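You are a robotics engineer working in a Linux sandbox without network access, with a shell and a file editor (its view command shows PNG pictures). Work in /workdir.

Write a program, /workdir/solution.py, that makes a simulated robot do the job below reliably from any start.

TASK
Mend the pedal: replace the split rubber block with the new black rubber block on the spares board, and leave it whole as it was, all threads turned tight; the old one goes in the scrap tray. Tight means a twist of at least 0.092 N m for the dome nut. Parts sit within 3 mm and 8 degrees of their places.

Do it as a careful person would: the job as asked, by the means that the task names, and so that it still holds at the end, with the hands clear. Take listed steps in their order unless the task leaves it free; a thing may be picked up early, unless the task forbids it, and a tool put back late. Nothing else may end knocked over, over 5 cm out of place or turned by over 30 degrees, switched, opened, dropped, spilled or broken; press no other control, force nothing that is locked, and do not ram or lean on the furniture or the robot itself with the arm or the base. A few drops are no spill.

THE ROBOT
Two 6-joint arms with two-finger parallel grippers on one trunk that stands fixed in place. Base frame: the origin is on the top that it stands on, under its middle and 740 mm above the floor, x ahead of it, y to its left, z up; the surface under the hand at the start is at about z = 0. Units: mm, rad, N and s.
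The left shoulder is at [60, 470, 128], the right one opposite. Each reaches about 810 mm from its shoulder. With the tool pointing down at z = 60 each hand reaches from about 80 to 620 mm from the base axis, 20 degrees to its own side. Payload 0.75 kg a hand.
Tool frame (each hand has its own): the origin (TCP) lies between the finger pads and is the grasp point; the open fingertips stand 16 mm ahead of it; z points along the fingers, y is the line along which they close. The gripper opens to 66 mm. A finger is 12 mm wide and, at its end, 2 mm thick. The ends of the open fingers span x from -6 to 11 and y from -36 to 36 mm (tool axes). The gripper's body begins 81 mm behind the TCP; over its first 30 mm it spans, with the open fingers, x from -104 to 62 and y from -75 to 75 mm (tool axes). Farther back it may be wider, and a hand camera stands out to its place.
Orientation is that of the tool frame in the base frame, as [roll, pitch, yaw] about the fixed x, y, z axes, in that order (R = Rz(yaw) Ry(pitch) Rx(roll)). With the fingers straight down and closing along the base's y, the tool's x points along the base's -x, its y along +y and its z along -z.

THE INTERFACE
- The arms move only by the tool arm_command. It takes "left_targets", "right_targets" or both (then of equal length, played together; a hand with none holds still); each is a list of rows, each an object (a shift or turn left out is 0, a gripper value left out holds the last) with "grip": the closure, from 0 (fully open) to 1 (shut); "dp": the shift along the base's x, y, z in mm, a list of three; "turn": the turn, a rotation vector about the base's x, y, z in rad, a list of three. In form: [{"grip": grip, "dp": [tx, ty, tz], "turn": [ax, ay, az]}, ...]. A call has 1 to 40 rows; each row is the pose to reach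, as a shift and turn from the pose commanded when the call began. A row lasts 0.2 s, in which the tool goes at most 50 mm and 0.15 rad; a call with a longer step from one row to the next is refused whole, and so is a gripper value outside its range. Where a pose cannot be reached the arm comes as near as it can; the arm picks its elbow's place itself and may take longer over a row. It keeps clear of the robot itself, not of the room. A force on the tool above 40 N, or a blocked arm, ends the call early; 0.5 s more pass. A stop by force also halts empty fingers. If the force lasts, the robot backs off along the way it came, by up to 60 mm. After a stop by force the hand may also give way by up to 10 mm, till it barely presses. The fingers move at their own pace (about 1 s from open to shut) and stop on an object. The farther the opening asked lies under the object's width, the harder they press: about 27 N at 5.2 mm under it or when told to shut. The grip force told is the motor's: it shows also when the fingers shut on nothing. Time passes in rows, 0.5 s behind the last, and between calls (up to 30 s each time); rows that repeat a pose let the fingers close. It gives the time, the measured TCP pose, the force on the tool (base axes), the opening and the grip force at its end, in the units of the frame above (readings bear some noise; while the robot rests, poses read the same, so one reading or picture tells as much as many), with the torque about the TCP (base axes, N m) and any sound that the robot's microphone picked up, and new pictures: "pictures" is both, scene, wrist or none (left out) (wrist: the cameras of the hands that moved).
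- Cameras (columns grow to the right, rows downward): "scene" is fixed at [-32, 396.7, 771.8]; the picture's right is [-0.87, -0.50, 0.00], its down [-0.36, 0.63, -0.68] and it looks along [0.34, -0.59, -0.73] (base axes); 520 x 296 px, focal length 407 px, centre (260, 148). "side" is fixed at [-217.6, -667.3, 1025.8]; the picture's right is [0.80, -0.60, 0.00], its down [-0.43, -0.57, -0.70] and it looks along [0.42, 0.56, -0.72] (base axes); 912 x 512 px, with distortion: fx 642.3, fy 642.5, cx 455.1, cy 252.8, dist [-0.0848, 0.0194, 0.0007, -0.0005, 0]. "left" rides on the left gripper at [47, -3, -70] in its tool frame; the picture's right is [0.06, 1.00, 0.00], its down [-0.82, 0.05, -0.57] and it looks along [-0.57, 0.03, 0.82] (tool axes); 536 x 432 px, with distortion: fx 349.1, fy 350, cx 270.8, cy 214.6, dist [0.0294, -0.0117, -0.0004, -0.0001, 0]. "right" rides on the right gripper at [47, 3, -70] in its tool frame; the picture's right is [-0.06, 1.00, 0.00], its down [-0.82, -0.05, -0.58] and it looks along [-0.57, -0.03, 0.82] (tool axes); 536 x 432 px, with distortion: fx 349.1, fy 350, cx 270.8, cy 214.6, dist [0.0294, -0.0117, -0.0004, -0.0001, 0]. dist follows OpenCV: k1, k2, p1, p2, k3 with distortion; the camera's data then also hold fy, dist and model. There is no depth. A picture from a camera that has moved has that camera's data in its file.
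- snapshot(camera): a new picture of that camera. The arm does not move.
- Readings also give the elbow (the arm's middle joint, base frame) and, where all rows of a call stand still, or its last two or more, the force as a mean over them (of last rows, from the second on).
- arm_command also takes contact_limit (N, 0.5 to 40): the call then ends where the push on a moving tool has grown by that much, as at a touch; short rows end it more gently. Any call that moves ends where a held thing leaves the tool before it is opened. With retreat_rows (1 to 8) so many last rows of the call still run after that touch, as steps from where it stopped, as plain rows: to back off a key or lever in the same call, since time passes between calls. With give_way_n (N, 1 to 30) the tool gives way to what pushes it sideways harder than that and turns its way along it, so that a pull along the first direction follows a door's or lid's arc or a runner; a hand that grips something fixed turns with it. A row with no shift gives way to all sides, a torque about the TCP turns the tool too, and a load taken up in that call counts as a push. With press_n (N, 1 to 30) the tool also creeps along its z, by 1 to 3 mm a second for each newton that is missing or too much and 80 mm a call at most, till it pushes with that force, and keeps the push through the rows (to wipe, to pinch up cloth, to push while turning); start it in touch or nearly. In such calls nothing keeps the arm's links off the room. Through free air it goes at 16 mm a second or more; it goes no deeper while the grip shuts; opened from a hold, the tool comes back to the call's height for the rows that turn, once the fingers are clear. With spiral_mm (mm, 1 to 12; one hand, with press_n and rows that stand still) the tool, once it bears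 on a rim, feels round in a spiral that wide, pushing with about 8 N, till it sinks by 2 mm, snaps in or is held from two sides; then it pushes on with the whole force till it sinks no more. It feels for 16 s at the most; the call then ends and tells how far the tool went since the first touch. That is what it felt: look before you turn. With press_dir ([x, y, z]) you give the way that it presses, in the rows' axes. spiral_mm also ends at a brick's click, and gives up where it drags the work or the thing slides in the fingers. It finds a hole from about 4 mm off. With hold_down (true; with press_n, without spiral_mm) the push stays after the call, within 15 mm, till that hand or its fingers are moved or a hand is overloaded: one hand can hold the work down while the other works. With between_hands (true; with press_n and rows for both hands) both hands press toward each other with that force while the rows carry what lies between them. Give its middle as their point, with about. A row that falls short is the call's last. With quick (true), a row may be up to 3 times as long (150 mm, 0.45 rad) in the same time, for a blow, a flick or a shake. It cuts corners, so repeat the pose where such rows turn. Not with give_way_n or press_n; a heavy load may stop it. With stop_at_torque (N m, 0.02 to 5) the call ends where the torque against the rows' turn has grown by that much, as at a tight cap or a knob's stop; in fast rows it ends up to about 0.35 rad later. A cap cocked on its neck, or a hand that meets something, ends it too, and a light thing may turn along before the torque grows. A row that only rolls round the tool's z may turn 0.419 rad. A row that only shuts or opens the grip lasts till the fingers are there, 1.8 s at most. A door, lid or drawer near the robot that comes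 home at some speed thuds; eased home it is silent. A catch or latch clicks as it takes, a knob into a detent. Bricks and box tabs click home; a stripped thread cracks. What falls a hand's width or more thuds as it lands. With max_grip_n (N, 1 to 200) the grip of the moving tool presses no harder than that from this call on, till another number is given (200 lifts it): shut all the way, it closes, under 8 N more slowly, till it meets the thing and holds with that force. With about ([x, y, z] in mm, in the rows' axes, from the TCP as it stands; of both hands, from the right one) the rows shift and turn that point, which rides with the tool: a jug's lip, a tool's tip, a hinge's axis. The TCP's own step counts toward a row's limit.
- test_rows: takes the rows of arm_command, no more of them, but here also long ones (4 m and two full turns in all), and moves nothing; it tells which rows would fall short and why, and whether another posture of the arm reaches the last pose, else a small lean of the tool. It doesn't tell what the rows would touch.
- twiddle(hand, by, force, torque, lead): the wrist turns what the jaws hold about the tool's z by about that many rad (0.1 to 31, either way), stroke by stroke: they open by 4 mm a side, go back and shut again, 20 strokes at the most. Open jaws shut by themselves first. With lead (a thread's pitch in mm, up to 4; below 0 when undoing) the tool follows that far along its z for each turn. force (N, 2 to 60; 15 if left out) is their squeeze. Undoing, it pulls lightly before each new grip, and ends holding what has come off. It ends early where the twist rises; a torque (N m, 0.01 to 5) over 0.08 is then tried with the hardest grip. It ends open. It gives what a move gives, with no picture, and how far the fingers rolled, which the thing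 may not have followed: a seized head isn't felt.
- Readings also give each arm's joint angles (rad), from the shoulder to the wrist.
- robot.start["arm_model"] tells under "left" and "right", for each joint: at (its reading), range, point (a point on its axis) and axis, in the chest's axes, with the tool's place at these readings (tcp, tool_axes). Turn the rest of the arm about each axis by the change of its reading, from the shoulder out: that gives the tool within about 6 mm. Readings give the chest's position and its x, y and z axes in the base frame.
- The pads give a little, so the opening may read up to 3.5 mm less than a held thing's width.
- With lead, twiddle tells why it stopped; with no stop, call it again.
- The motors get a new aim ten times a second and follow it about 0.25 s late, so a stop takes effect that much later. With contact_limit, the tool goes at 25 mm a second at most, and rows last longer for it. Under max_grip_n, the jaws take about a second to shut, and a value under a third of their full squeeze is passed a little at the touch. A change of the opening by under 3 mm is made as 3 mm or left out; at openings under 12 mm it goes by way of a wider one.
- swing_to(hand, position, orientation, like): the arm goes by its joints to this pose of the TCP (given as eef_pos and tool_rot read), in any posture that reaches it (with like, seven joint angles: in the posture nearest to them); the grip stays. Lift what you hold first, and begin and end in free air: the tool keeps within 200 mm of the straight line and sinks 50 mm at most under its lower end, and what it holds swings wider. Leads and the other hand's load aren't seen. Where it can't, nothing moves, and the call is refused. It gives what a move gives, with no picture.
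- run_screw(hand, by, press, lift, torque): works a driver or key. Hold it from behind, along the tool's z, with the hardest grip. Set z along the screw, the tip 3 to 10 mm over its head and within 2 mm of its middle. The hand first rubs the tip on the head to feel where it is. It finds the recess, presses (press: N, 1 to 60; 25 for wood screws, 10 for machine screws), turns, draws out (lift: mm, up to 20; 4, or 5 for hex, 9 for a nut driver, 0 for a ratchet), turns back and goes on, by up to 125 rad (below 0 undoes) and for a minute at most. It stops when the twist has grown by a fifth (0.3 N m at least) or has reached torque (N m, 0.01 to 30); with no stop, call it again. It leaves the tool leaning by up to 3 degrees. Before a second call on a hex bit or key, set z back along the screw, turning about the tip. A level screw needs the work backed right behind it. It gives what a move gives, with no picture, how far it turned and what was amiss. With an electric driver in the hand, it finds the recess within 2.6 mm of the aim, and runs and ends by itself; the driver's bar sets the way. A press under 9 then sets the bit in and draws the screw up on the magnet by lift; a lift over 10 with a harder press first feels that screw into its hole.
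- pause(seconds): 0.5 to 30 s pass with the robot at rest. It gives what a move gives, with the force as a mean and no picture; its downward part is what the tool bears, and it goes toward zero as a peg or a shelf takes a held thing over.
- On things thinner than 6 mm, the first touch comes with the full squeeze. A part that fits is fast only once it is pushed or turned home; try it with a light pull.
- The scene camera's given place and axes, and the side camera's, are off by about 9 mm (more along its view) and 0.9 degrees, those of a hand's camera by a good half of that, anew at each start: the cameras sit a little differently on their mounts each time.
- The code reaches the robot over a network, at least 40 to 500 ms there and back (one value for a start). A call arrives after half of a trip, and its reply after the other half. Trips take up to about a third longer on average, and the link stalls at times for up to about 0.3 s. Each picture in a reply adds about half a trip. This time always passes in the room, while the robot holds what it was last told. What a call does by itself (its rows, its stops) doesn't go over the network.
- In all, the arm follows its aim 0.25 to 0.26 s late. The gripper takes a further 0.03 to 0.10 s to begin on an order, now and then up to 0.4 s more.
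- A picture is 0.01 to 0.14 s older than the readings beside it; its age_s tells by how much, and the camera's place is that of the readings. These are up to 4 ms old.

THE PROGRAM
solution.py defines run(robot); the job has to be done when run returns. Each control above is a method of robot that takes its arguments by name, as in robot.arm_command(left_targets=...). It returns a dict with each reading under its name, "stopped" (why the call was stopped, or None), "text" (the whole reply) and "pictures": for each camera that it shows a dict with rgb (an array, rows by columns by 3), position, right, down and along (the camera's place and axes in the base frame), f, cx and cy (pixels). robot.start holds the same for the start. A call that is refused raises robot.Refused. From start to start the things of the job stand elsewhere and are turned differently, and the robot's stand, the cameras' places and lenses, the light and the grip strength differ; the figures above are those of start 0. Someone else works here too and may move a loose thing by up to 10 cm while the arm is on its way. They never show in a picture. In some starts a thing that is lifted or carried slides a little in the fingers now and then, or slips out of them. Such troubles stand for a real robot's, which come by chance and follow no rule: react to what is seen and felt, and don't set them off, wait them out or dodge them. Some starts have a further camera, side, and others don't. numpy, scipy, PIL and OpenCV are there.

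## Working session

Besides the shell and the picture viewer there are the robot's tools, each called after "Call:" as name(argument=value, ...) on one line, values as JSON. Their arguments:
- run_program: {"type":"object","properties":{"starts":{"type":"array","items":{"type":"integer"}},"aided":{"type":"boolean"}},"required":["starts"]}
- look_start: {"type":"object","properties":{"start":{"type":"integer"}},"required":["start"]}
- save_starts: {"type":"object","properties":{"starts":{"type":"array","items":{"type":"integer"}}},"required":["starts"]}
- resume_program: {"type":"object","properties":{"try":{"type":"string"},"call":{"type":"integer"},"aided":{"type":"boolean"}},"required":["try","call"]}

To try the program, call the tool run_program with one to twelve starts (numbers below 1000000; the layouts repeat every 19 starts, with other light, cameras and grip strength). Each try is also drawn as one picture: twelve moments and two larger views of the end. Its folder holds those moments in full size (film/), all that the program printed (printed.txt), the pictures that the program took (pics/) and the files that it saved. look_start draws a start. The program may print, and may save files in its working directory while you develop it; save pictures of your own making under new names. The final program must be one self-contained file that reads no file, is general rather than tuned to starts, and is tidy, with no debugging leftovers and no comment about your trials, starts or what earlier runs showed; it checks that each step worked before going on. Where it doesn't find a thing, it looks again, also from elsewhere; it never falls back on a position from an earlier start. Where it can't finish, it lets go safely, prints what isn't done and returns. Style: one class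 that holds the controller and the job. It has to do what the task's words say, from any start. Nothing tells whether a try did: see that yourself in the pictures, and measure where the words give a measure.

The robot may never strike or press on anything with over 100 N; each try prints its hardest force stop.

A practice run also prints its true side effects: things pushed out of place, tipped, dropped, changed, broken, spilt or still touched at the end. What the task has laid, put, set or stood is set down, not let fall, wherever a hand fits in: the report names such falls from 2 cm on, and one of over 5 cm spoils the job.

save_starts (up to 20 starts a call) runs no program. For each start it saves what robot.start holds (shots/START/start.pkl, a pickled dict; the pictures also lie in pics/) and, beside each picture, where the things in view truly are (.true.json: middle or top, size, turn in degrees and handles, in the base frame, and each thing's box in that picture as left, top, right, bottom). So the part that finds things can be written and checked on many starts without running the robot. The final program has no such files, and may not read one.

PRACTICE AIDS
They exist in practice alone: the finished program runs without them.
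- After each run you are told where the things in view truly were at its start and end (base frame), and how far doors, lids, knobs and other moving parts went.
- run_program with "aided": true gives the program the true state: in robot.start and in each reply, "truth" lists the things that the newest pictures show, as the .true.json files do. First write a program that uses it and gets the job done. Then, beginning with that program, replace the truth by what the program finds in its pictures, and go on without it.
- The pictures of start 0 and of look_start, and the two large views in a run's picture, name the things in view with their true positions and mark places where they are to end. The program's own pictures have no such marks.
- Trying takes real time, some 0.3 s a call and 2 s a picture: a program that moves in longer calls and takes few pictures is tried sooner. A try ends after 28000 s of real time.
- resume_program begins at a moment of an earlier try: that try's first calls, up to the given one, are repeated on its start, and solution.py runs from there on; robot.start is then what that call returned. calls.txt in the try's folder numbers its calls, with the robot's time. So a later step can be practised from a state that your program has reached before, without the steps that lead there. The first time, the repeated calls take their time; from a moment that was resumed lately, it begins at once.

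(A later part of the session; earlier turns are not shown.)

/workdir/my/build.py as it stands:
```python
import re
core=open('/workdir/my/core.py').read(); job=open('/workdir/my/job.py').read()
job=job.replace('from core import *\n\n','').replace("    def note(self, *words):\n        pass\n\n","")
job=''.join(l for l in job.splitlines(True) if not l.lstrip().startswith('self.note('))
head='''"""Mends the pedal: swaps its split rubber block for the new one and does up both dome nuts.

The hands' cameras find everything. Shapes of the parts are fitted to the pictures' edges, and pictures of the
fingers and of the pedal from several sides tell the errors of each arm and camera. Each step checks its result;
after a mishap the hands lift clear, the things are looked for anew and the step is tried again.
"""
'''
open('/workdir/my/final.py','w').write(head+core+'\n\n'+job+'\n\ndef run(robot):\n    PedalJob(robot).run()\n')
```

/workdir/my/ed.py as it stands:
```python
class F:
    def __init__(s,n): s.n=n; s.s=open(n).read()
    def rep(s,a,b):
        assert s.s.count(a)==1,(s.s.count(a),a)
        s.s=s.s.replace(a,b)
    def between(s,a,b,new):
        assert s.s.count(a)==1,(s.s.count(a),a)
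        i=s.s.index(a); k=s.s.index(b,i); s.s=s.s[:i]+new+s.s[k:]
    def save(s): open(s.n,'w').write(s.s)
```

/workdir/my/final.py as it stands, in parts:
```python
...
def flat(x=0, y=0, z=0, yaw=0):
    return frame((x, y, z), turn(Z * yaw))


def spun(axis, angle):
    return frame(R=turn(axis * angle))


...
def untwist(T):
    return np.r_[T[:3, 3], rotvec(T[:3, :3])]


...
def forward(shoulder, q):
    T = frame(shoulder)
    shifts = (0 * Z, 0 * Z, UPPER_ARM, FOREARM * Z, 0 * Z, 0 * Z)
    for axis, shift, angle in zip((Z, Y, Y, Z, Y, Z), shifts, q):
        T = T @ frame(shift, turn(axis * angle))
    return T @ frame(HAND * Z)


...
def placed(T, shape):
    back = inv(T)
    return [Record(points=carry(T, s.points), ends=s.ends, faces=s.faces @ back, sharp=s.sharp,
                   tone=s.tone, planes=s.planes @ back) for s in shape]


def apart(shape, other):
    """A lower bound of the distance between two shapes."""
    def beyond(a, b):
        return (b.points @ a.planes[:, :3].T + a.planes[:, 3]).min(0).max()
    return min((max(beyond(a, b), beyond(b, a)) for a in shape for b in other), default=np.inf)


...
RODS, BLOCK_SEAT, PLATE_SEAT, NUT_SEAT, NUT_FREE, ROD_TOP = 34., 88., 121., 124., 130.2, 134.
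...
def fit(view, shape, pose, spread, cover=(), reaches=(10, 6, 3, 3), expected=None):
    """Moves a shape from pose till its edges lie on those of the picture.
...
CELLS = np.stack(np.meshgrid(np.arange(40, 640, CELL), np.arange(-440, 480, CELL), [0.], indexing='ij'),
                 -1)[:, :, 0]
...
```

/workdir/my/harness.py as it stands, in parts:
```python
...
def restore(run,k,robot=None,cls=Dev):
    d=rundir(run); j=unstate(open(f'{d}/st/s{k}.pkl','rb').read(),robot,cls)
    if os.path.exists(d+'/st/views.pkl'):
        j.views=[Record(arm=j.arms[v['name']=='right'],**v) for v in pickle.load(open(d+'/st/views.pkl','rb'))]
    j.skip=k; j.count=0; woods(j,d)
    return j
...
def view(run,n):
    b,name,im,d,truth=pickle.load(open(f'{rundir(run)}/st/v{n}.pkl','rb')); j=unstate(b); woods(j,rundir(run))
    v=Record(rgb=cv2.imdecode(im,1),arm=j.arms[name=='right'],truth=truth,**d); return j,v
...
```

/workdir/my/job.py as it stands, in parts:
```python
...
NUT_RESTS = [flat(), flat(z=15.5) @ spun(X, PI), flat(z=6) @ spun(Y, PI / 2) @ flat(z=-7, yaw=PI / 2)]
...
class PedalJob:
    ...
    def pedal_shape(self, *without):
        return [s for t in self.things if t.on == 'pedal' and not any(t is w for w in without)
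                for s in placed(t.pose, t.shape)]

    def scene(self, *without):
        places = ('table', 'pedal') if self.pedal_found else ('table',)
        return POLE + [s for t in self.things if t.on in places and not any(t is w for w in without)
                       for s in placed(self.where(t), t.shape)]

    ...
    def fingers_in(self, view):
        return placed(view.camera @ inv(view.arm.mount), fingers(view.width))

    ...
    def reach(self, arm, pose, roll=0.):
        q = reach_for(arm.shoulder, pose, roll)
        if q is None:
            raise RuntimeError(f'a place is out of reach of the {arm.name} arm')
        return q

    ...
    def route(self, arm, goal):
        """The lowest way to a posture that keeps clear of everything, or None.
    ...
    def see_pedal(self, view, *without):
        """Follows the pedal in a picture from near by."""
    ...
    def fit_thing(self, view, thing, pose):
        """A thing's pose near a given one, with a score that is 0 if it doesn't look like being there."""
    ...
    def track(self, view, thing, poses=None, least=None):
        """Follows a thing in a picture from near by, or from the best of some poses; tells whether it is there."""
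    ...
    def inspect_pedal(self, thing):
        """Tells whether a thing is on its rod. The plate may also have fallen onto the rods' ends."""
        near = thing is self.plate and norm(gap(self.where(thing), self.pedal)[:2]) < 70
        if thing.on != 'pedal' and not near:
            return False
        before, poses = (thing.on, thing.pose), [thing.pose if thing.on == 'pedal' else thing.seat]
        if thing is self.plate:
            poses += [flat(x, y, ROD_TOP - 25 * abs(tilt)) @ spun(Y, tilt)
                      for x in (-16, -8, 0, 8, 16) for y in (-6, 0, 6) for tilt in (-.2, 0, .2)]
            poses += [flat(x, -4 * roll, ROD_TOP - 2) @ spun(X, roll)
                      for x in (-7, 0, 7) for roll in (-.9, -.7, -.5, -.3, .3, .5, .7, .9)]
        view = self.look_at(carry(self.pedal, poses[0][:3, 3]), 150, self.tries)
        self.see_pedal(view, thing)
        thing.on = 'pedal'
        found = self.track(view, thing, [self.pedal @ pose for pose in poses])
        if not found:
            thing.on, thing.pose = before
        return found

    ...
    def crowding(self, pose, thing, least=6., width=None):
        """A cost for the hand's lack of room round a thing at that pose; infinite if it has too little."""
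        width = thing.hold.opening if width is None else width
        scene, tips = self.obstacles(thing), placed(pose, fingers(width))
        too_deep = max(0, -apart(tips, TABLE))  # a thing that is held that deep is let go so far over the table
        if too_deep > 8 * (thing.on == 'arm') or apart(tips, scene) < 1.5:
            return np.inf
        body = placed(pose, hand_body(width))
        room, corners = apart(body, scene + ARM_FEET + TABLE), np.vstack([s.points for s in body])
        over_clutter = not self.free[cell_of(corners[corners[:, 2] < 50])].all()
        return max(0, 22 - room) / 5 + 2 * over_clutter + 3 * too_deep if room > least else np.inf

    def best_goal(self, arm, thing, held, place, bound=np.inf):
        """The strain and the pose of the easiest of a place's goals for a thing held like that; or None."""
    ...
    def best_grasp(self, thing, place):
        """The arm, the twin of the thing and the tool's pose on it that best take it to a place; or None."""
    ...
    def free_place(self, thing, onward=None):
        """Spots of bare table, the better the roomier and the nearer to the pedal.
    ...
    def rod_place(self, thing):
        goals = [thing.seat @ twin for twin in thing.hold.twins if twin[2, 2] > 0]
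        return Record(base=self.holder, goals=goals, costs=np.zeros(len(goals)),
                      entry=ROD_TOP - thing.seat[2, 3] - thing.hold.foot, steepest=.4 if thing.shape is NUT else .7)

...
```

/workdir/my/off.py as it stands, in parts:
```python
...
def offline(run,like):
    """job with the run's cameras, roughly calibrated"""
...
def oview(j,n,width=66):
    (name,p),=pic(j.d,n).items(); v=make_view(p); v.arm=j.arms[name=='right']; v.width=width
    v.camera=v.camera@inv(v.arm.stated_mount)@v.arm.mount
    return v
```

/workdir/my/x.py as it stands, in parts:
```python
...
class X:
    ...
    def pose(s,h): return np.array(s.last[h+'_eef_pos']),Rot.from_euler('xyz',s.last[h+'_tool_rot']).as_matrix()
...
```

```bash
cd /workdir/my; cat > /tmp/e.py <<'E'
from ed import F
f=F('job.py')
f.rep("too_deep > 8 * (thing.on == 'arm')","too_deep > 8 * (thing.on != 'table')")
f.save()
E
PYTHONPATH=. python /tmp/e.py; cat > t67.py <<'E'
from off import *
from multiprocessing import Pool
def one(a):
    run,n,kind=a
    j,v=view(run,n); j.note=lambda *a:None; t=j.plate
    was=t.on; t.on='pedal'
    A=[flat(x, y, ROD_TOP - 25 * abs(tilt)) @ spun(Y, tilt) for x in (-16, -8, 0, 8, 16) for y in (-6, 0, 6) for tilt in (-.2, 0, .2)]
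    B=[flat(x, -4 * roll, ROD_TOP - 2) @ spun(X, roll) for x in (-7, 0, 7) for roll in (-.9, -.7, -.5, -.3, .3, .5, .7, .9)]
    s=[max(j.fit_thing(v,t,j.pedal@p).score for p in P) for P in ([t.seat],A,B)]
    return run,n,kind,was,np.array(s)
if __name__=='__main__':
    jobs=[]
    for f in sorted(glob.glob('/workdir/runs/064*/log.txt')):
        run=f.split('/')[-2]; step=-1; k=0
        for l in open(f):
            if l.startswith('STEP'): step=int(l.split()[1]); k=0
            if l.startswith('#') and 'snapshot' in l:
                k+=1
                if (step,k) in((5,1),(6,1)): jobs.append((run,int(l.split()[0][1:]),step))
    with Pool(2) as p:
        for r in p.imap(one,sorted(jobs,key=lambda a:a[2])): print(*r,flush=True)
E
time python t67.py
```

```text
064_start6001 205 5 pedal [0.59 0.47 0.53]
064_start6002 192 5 pedal [0.63 0.56 0.56]
064_start6003 194 5 pedal [0.55 0.49 0.48]
064_start6004 191 5 pedal [0.63 0.57 0.59]
064_start6005 184 5 pedal [0.61 0.54 0.55]
064_start6006 201 5 pedal [0.61 0.51 0.52]
064_start6007 190 5 pedal [0.68 0.59 0.6 ]
064_start6008 185 5 pedal [0.62 0.56 0.54]
064_start6009 187 5 pedal [0.58 0.5  0.48]
064_start6010 182 5 pedal [0.67 0.57 0.58]
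064_start6011 184 5 pedal [0.56 0.45 0.42]
064_start6012 200 5 pedal [0.67 0.56 0.57]
064_start6001 230 6 table [ 0.  -0.1 -0.1]
064_start6002 218 6 table [0.17 0.34 0.19]
064_start6003 221 6 table [0.15 0.23 0.16]
064_start6004 218 6 table [0.11 0.29 0.2 ]
064_start6005 212 6 table [0.22 0.18 0.19]
064_start6006 226 6 table [0.2  0.22 0.15]
064_start6007 277 6 table [ 0.  -0.1 -0.1]
064_start6008 213 6 table [0.11 0.21 0.15]
064_start6009 215 6 table [0.18 0.21 0.14]
064_start6010 209 6 table [0.12 0.22 0.16]
064_start6011 210 6 table [0.07 0.2  0.12]
064_start6012 228 6 table [0.06 0.28 0.25]
real	0m23.312s
user	0m39.663s
sys	0m4.628s
```

```bash
cd /workdir/my; cat > t68.py <<'E'
from off import *
j=offline('067_start7017',('064_start6010',5))
P0=j.pedal.copy(); t=j.plate
for n in (244,280,321,367,409,411,415,431,435,440):
    v=oview(j,n,41 if n>400 else 66)
    t.on='table'; t.pose=flat(0,0,-500)
    sh=j.pedal_shape(); cov=j.fingers_in(v)
    f=max((fit(v,sh,P0@flat(x,y,z),(20,20,20,.06,.06,.1),cov,(20,12,6,3,3)) for x in(-10,0,10) for y in(-10,0,10) for z in(-8,8)),key=lambda f:f.score)
    j.pedal=f.pose; j.look_at=lambda *a:v; t.pose=j.pedal@flat(z=140)
    try: r=j.inspect_pedal(t)
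    except RuntimeError as e: r=e
    print(n,round(f.score,2),r,t.on,untwist(t.pose),end=' ')
    if r is True:
        try: j.see_pedal(v); print('ok')
        except RuntimeError as e: print(e)
    else: print()
E
time python t68.py
cat > t69.py <<'E'
from off import *
from multiprocessing import Pool
def one(run):
    j=restore(run,9); j.note=lambda *a:None; j.tries=0; t=j.nuts[1]; rng=np.random.default_rng(1); out=[]
    spots=CELLS[j.free>18]
    for k in range(5):
        j=restore(run,9); j.note=lambda *a:None; j.tries=0; t=j.nuts[1]
        while True:
            p=spots[rng.integers(len(spots))]; T=flat(*p,rng.uniform(0,6.3))@NUT_RESTS[2]
            if norm(p-j.pedal[:3,3])<260 and apart(placed(T,t.shape),j.scene(t))>20: break
        t.pose=T; place=j.rod_place(t)
        c=j.best_grasp(t,place) or j.best_grasp(t,j.free_place(t,place))
        if not c: out.append('-'); continue
        arm,twin,grasp=c; tool=flat(z=25)@t.pose@twin@grasp; q=j.reach(arm,tool)
        j.joints=lambda a,q=q:q; j.tool=lambda a,*r,tool=tool:tool; j.width=lambda a:12
        t.pose,t.on,arm.load=inv(grasp),'arm',t
        g=j.best_goal(arm,t,t.pose,place); base=j.pedal
        if not g: g=j.best_goal(arm,t,t.pose,j.free_place(t,place)); base=flat()
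        if not g: out.append('x'); continue
        r=j.route(arm,j.reach(arm,flat(z=22)@base@g[1]@inv(t.pose)))
        out.append(None if r is None else int(max(abs(forward(arm.shoulder,x)[1,3]) for x in r)))
    return run,out
if __name__=='__main__':
    runs=['064_start6009','064_start6010','064_start6011','064_start6004']
    with Pool(2) as p:
        for r in p.imap(one,runs): print(*r,flush=True)
E
time timeout 150 python t69.py
```

```text
244 0.46 True pedal [  0.41   4.43 131.47  -0.74   0.04  -0.01] ok
280 0.43 True pedal [ -1.96   1.17 130.89  -0.7    0.02  -0.02] ok
321 0.47 True pedal [ -1.82   1.54 130.48  -0.7    0.02  -0.02] ok
367 0.49 False table [217.02  13.42 142.72  -0.04   0.05  -1.4 ] 
409 0.42 True pedal [ -0.28   1.15 131.6   -0.72   0.02  -0.03] ok
411 0.38 True pedal [ -0.67   1.17 131.43  -0.71   0.02  -0.03] ok
415 0.33 True pedal [ -0.86   0.98 131.59  -0.71   0.04  -0.02] ok
431 0.41 True pedal [ -0.29   1.11 131.49  -0.72   0.03  -0.03] ok
435 0.37 True pedal [ -0.64   1.18 131.54  -0.71   0.02  -0.03] ok
440 0.32 True pedal [ -0.82   1.04 131.71  -0.7    0.04  -0.02] ok
064_start6009 [74, 91, 78, 79, 183]
064_start6010 [165, 163, 141, 165, 208]
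064_start6011 [141, 199, 221, 190, 258]
064_start6004 [120, 211, 152, 86, 145]
real	0m26.439s
user	0m24.881s
sys	0m1.938s

real	1m36.383s
user	2m56.852s
sys	0m0.460s
```

```bash
cd /workdir/my; cat > /tmp/e.py <<'E'
from ed import F
f=F('job.py')
f.rep("""        found = self.track(view, thing, [self.pedal @ pose for pose in poses])
""","""        found = self.track(view, thing, [self.pedal @ pose for pose in poses], .42 if thing is self.plate else None)
""")
f.save()
E
PYTHONPATH=. python /tmp/e.py; python build.py; awk 'length>120' final.py; python lint.py | grep -v "'self'"; diff final.py old/final_067.py; cp final.py ../solution.py; python -c "
import ast;ast.parse(open('/workdir/solution.py').read())"
```

```text
unused method __init__
table_plan unused {'count'}
745c745
<         The hand turns on the way, or if need be at its start, its end or its middle, or farther toward home.
---
>         The hand turns on the way, or if need be at its start, at its end or at home.
752c752
<         for way, level in itertools.product(range(6), range(130, 350, 30)):
---
>         for way, level in itertools.product(range(4), range(130, 350, 30)):
756,757c756
<             middle = (up[-1] + down[0]) / 2
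<             turning = [None, up[-1], down[0], middle, (2 * middle + home) / 3, home][way]
---
>             turning = [None, up[-1], down[0], home][way]
994,997d992
<     def perched(self, thing, pose):
<         """Whether this is the plate, lying on the rods' ends instead of down on its seat."""
<         return thing.on == 'pedal' and thing is self.plate and pose[2, 3] > PLATE_SEAT + 5
< 
1001c996
<         perched = self.perched(thing, pose)
---
>         perched = thing.on == 'pedal' and thing is self.plate and pose[2, 3] > PLATE_SEAT + 5
1125,1126d1119
<             poses += [flat(x, -4 * roll, ROD_TOP - 2) @ spun(X, roll)
<                       for x in (-7, 0, 7) for roll in (-.9, -.7, -.5, -.3, .3, .5, .7, .9)]
1130c1123
<         found = self.track(view, thing, [self.pedal @ pose for pose in poses], .42 if thing is self.plate else None)
---
>         found = self.track(view, thing, [self.pedal @ pose for pose in poses])
1195c1188
<         if too_deep > 8 * (thing.on != 'table') or apart(tips, scene) < 1.5:
---
>         if too_deep > 8 * (thing.on == 'arm') or apart(tips, scene) < 1.5:
1226c1219
<         if abs(there[2, 2]) > .7 or thing is self.plate:
---
>         if abs(there[2, 2]) > .7:
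1239c1232
<         tilts = (0, -1, 1) if loose and thing is not self.plate or self.perched(thing, there) else (0,)
---
>         tilts = (0, -1, 1) if loose and thing is not self.plate else (0,)
```

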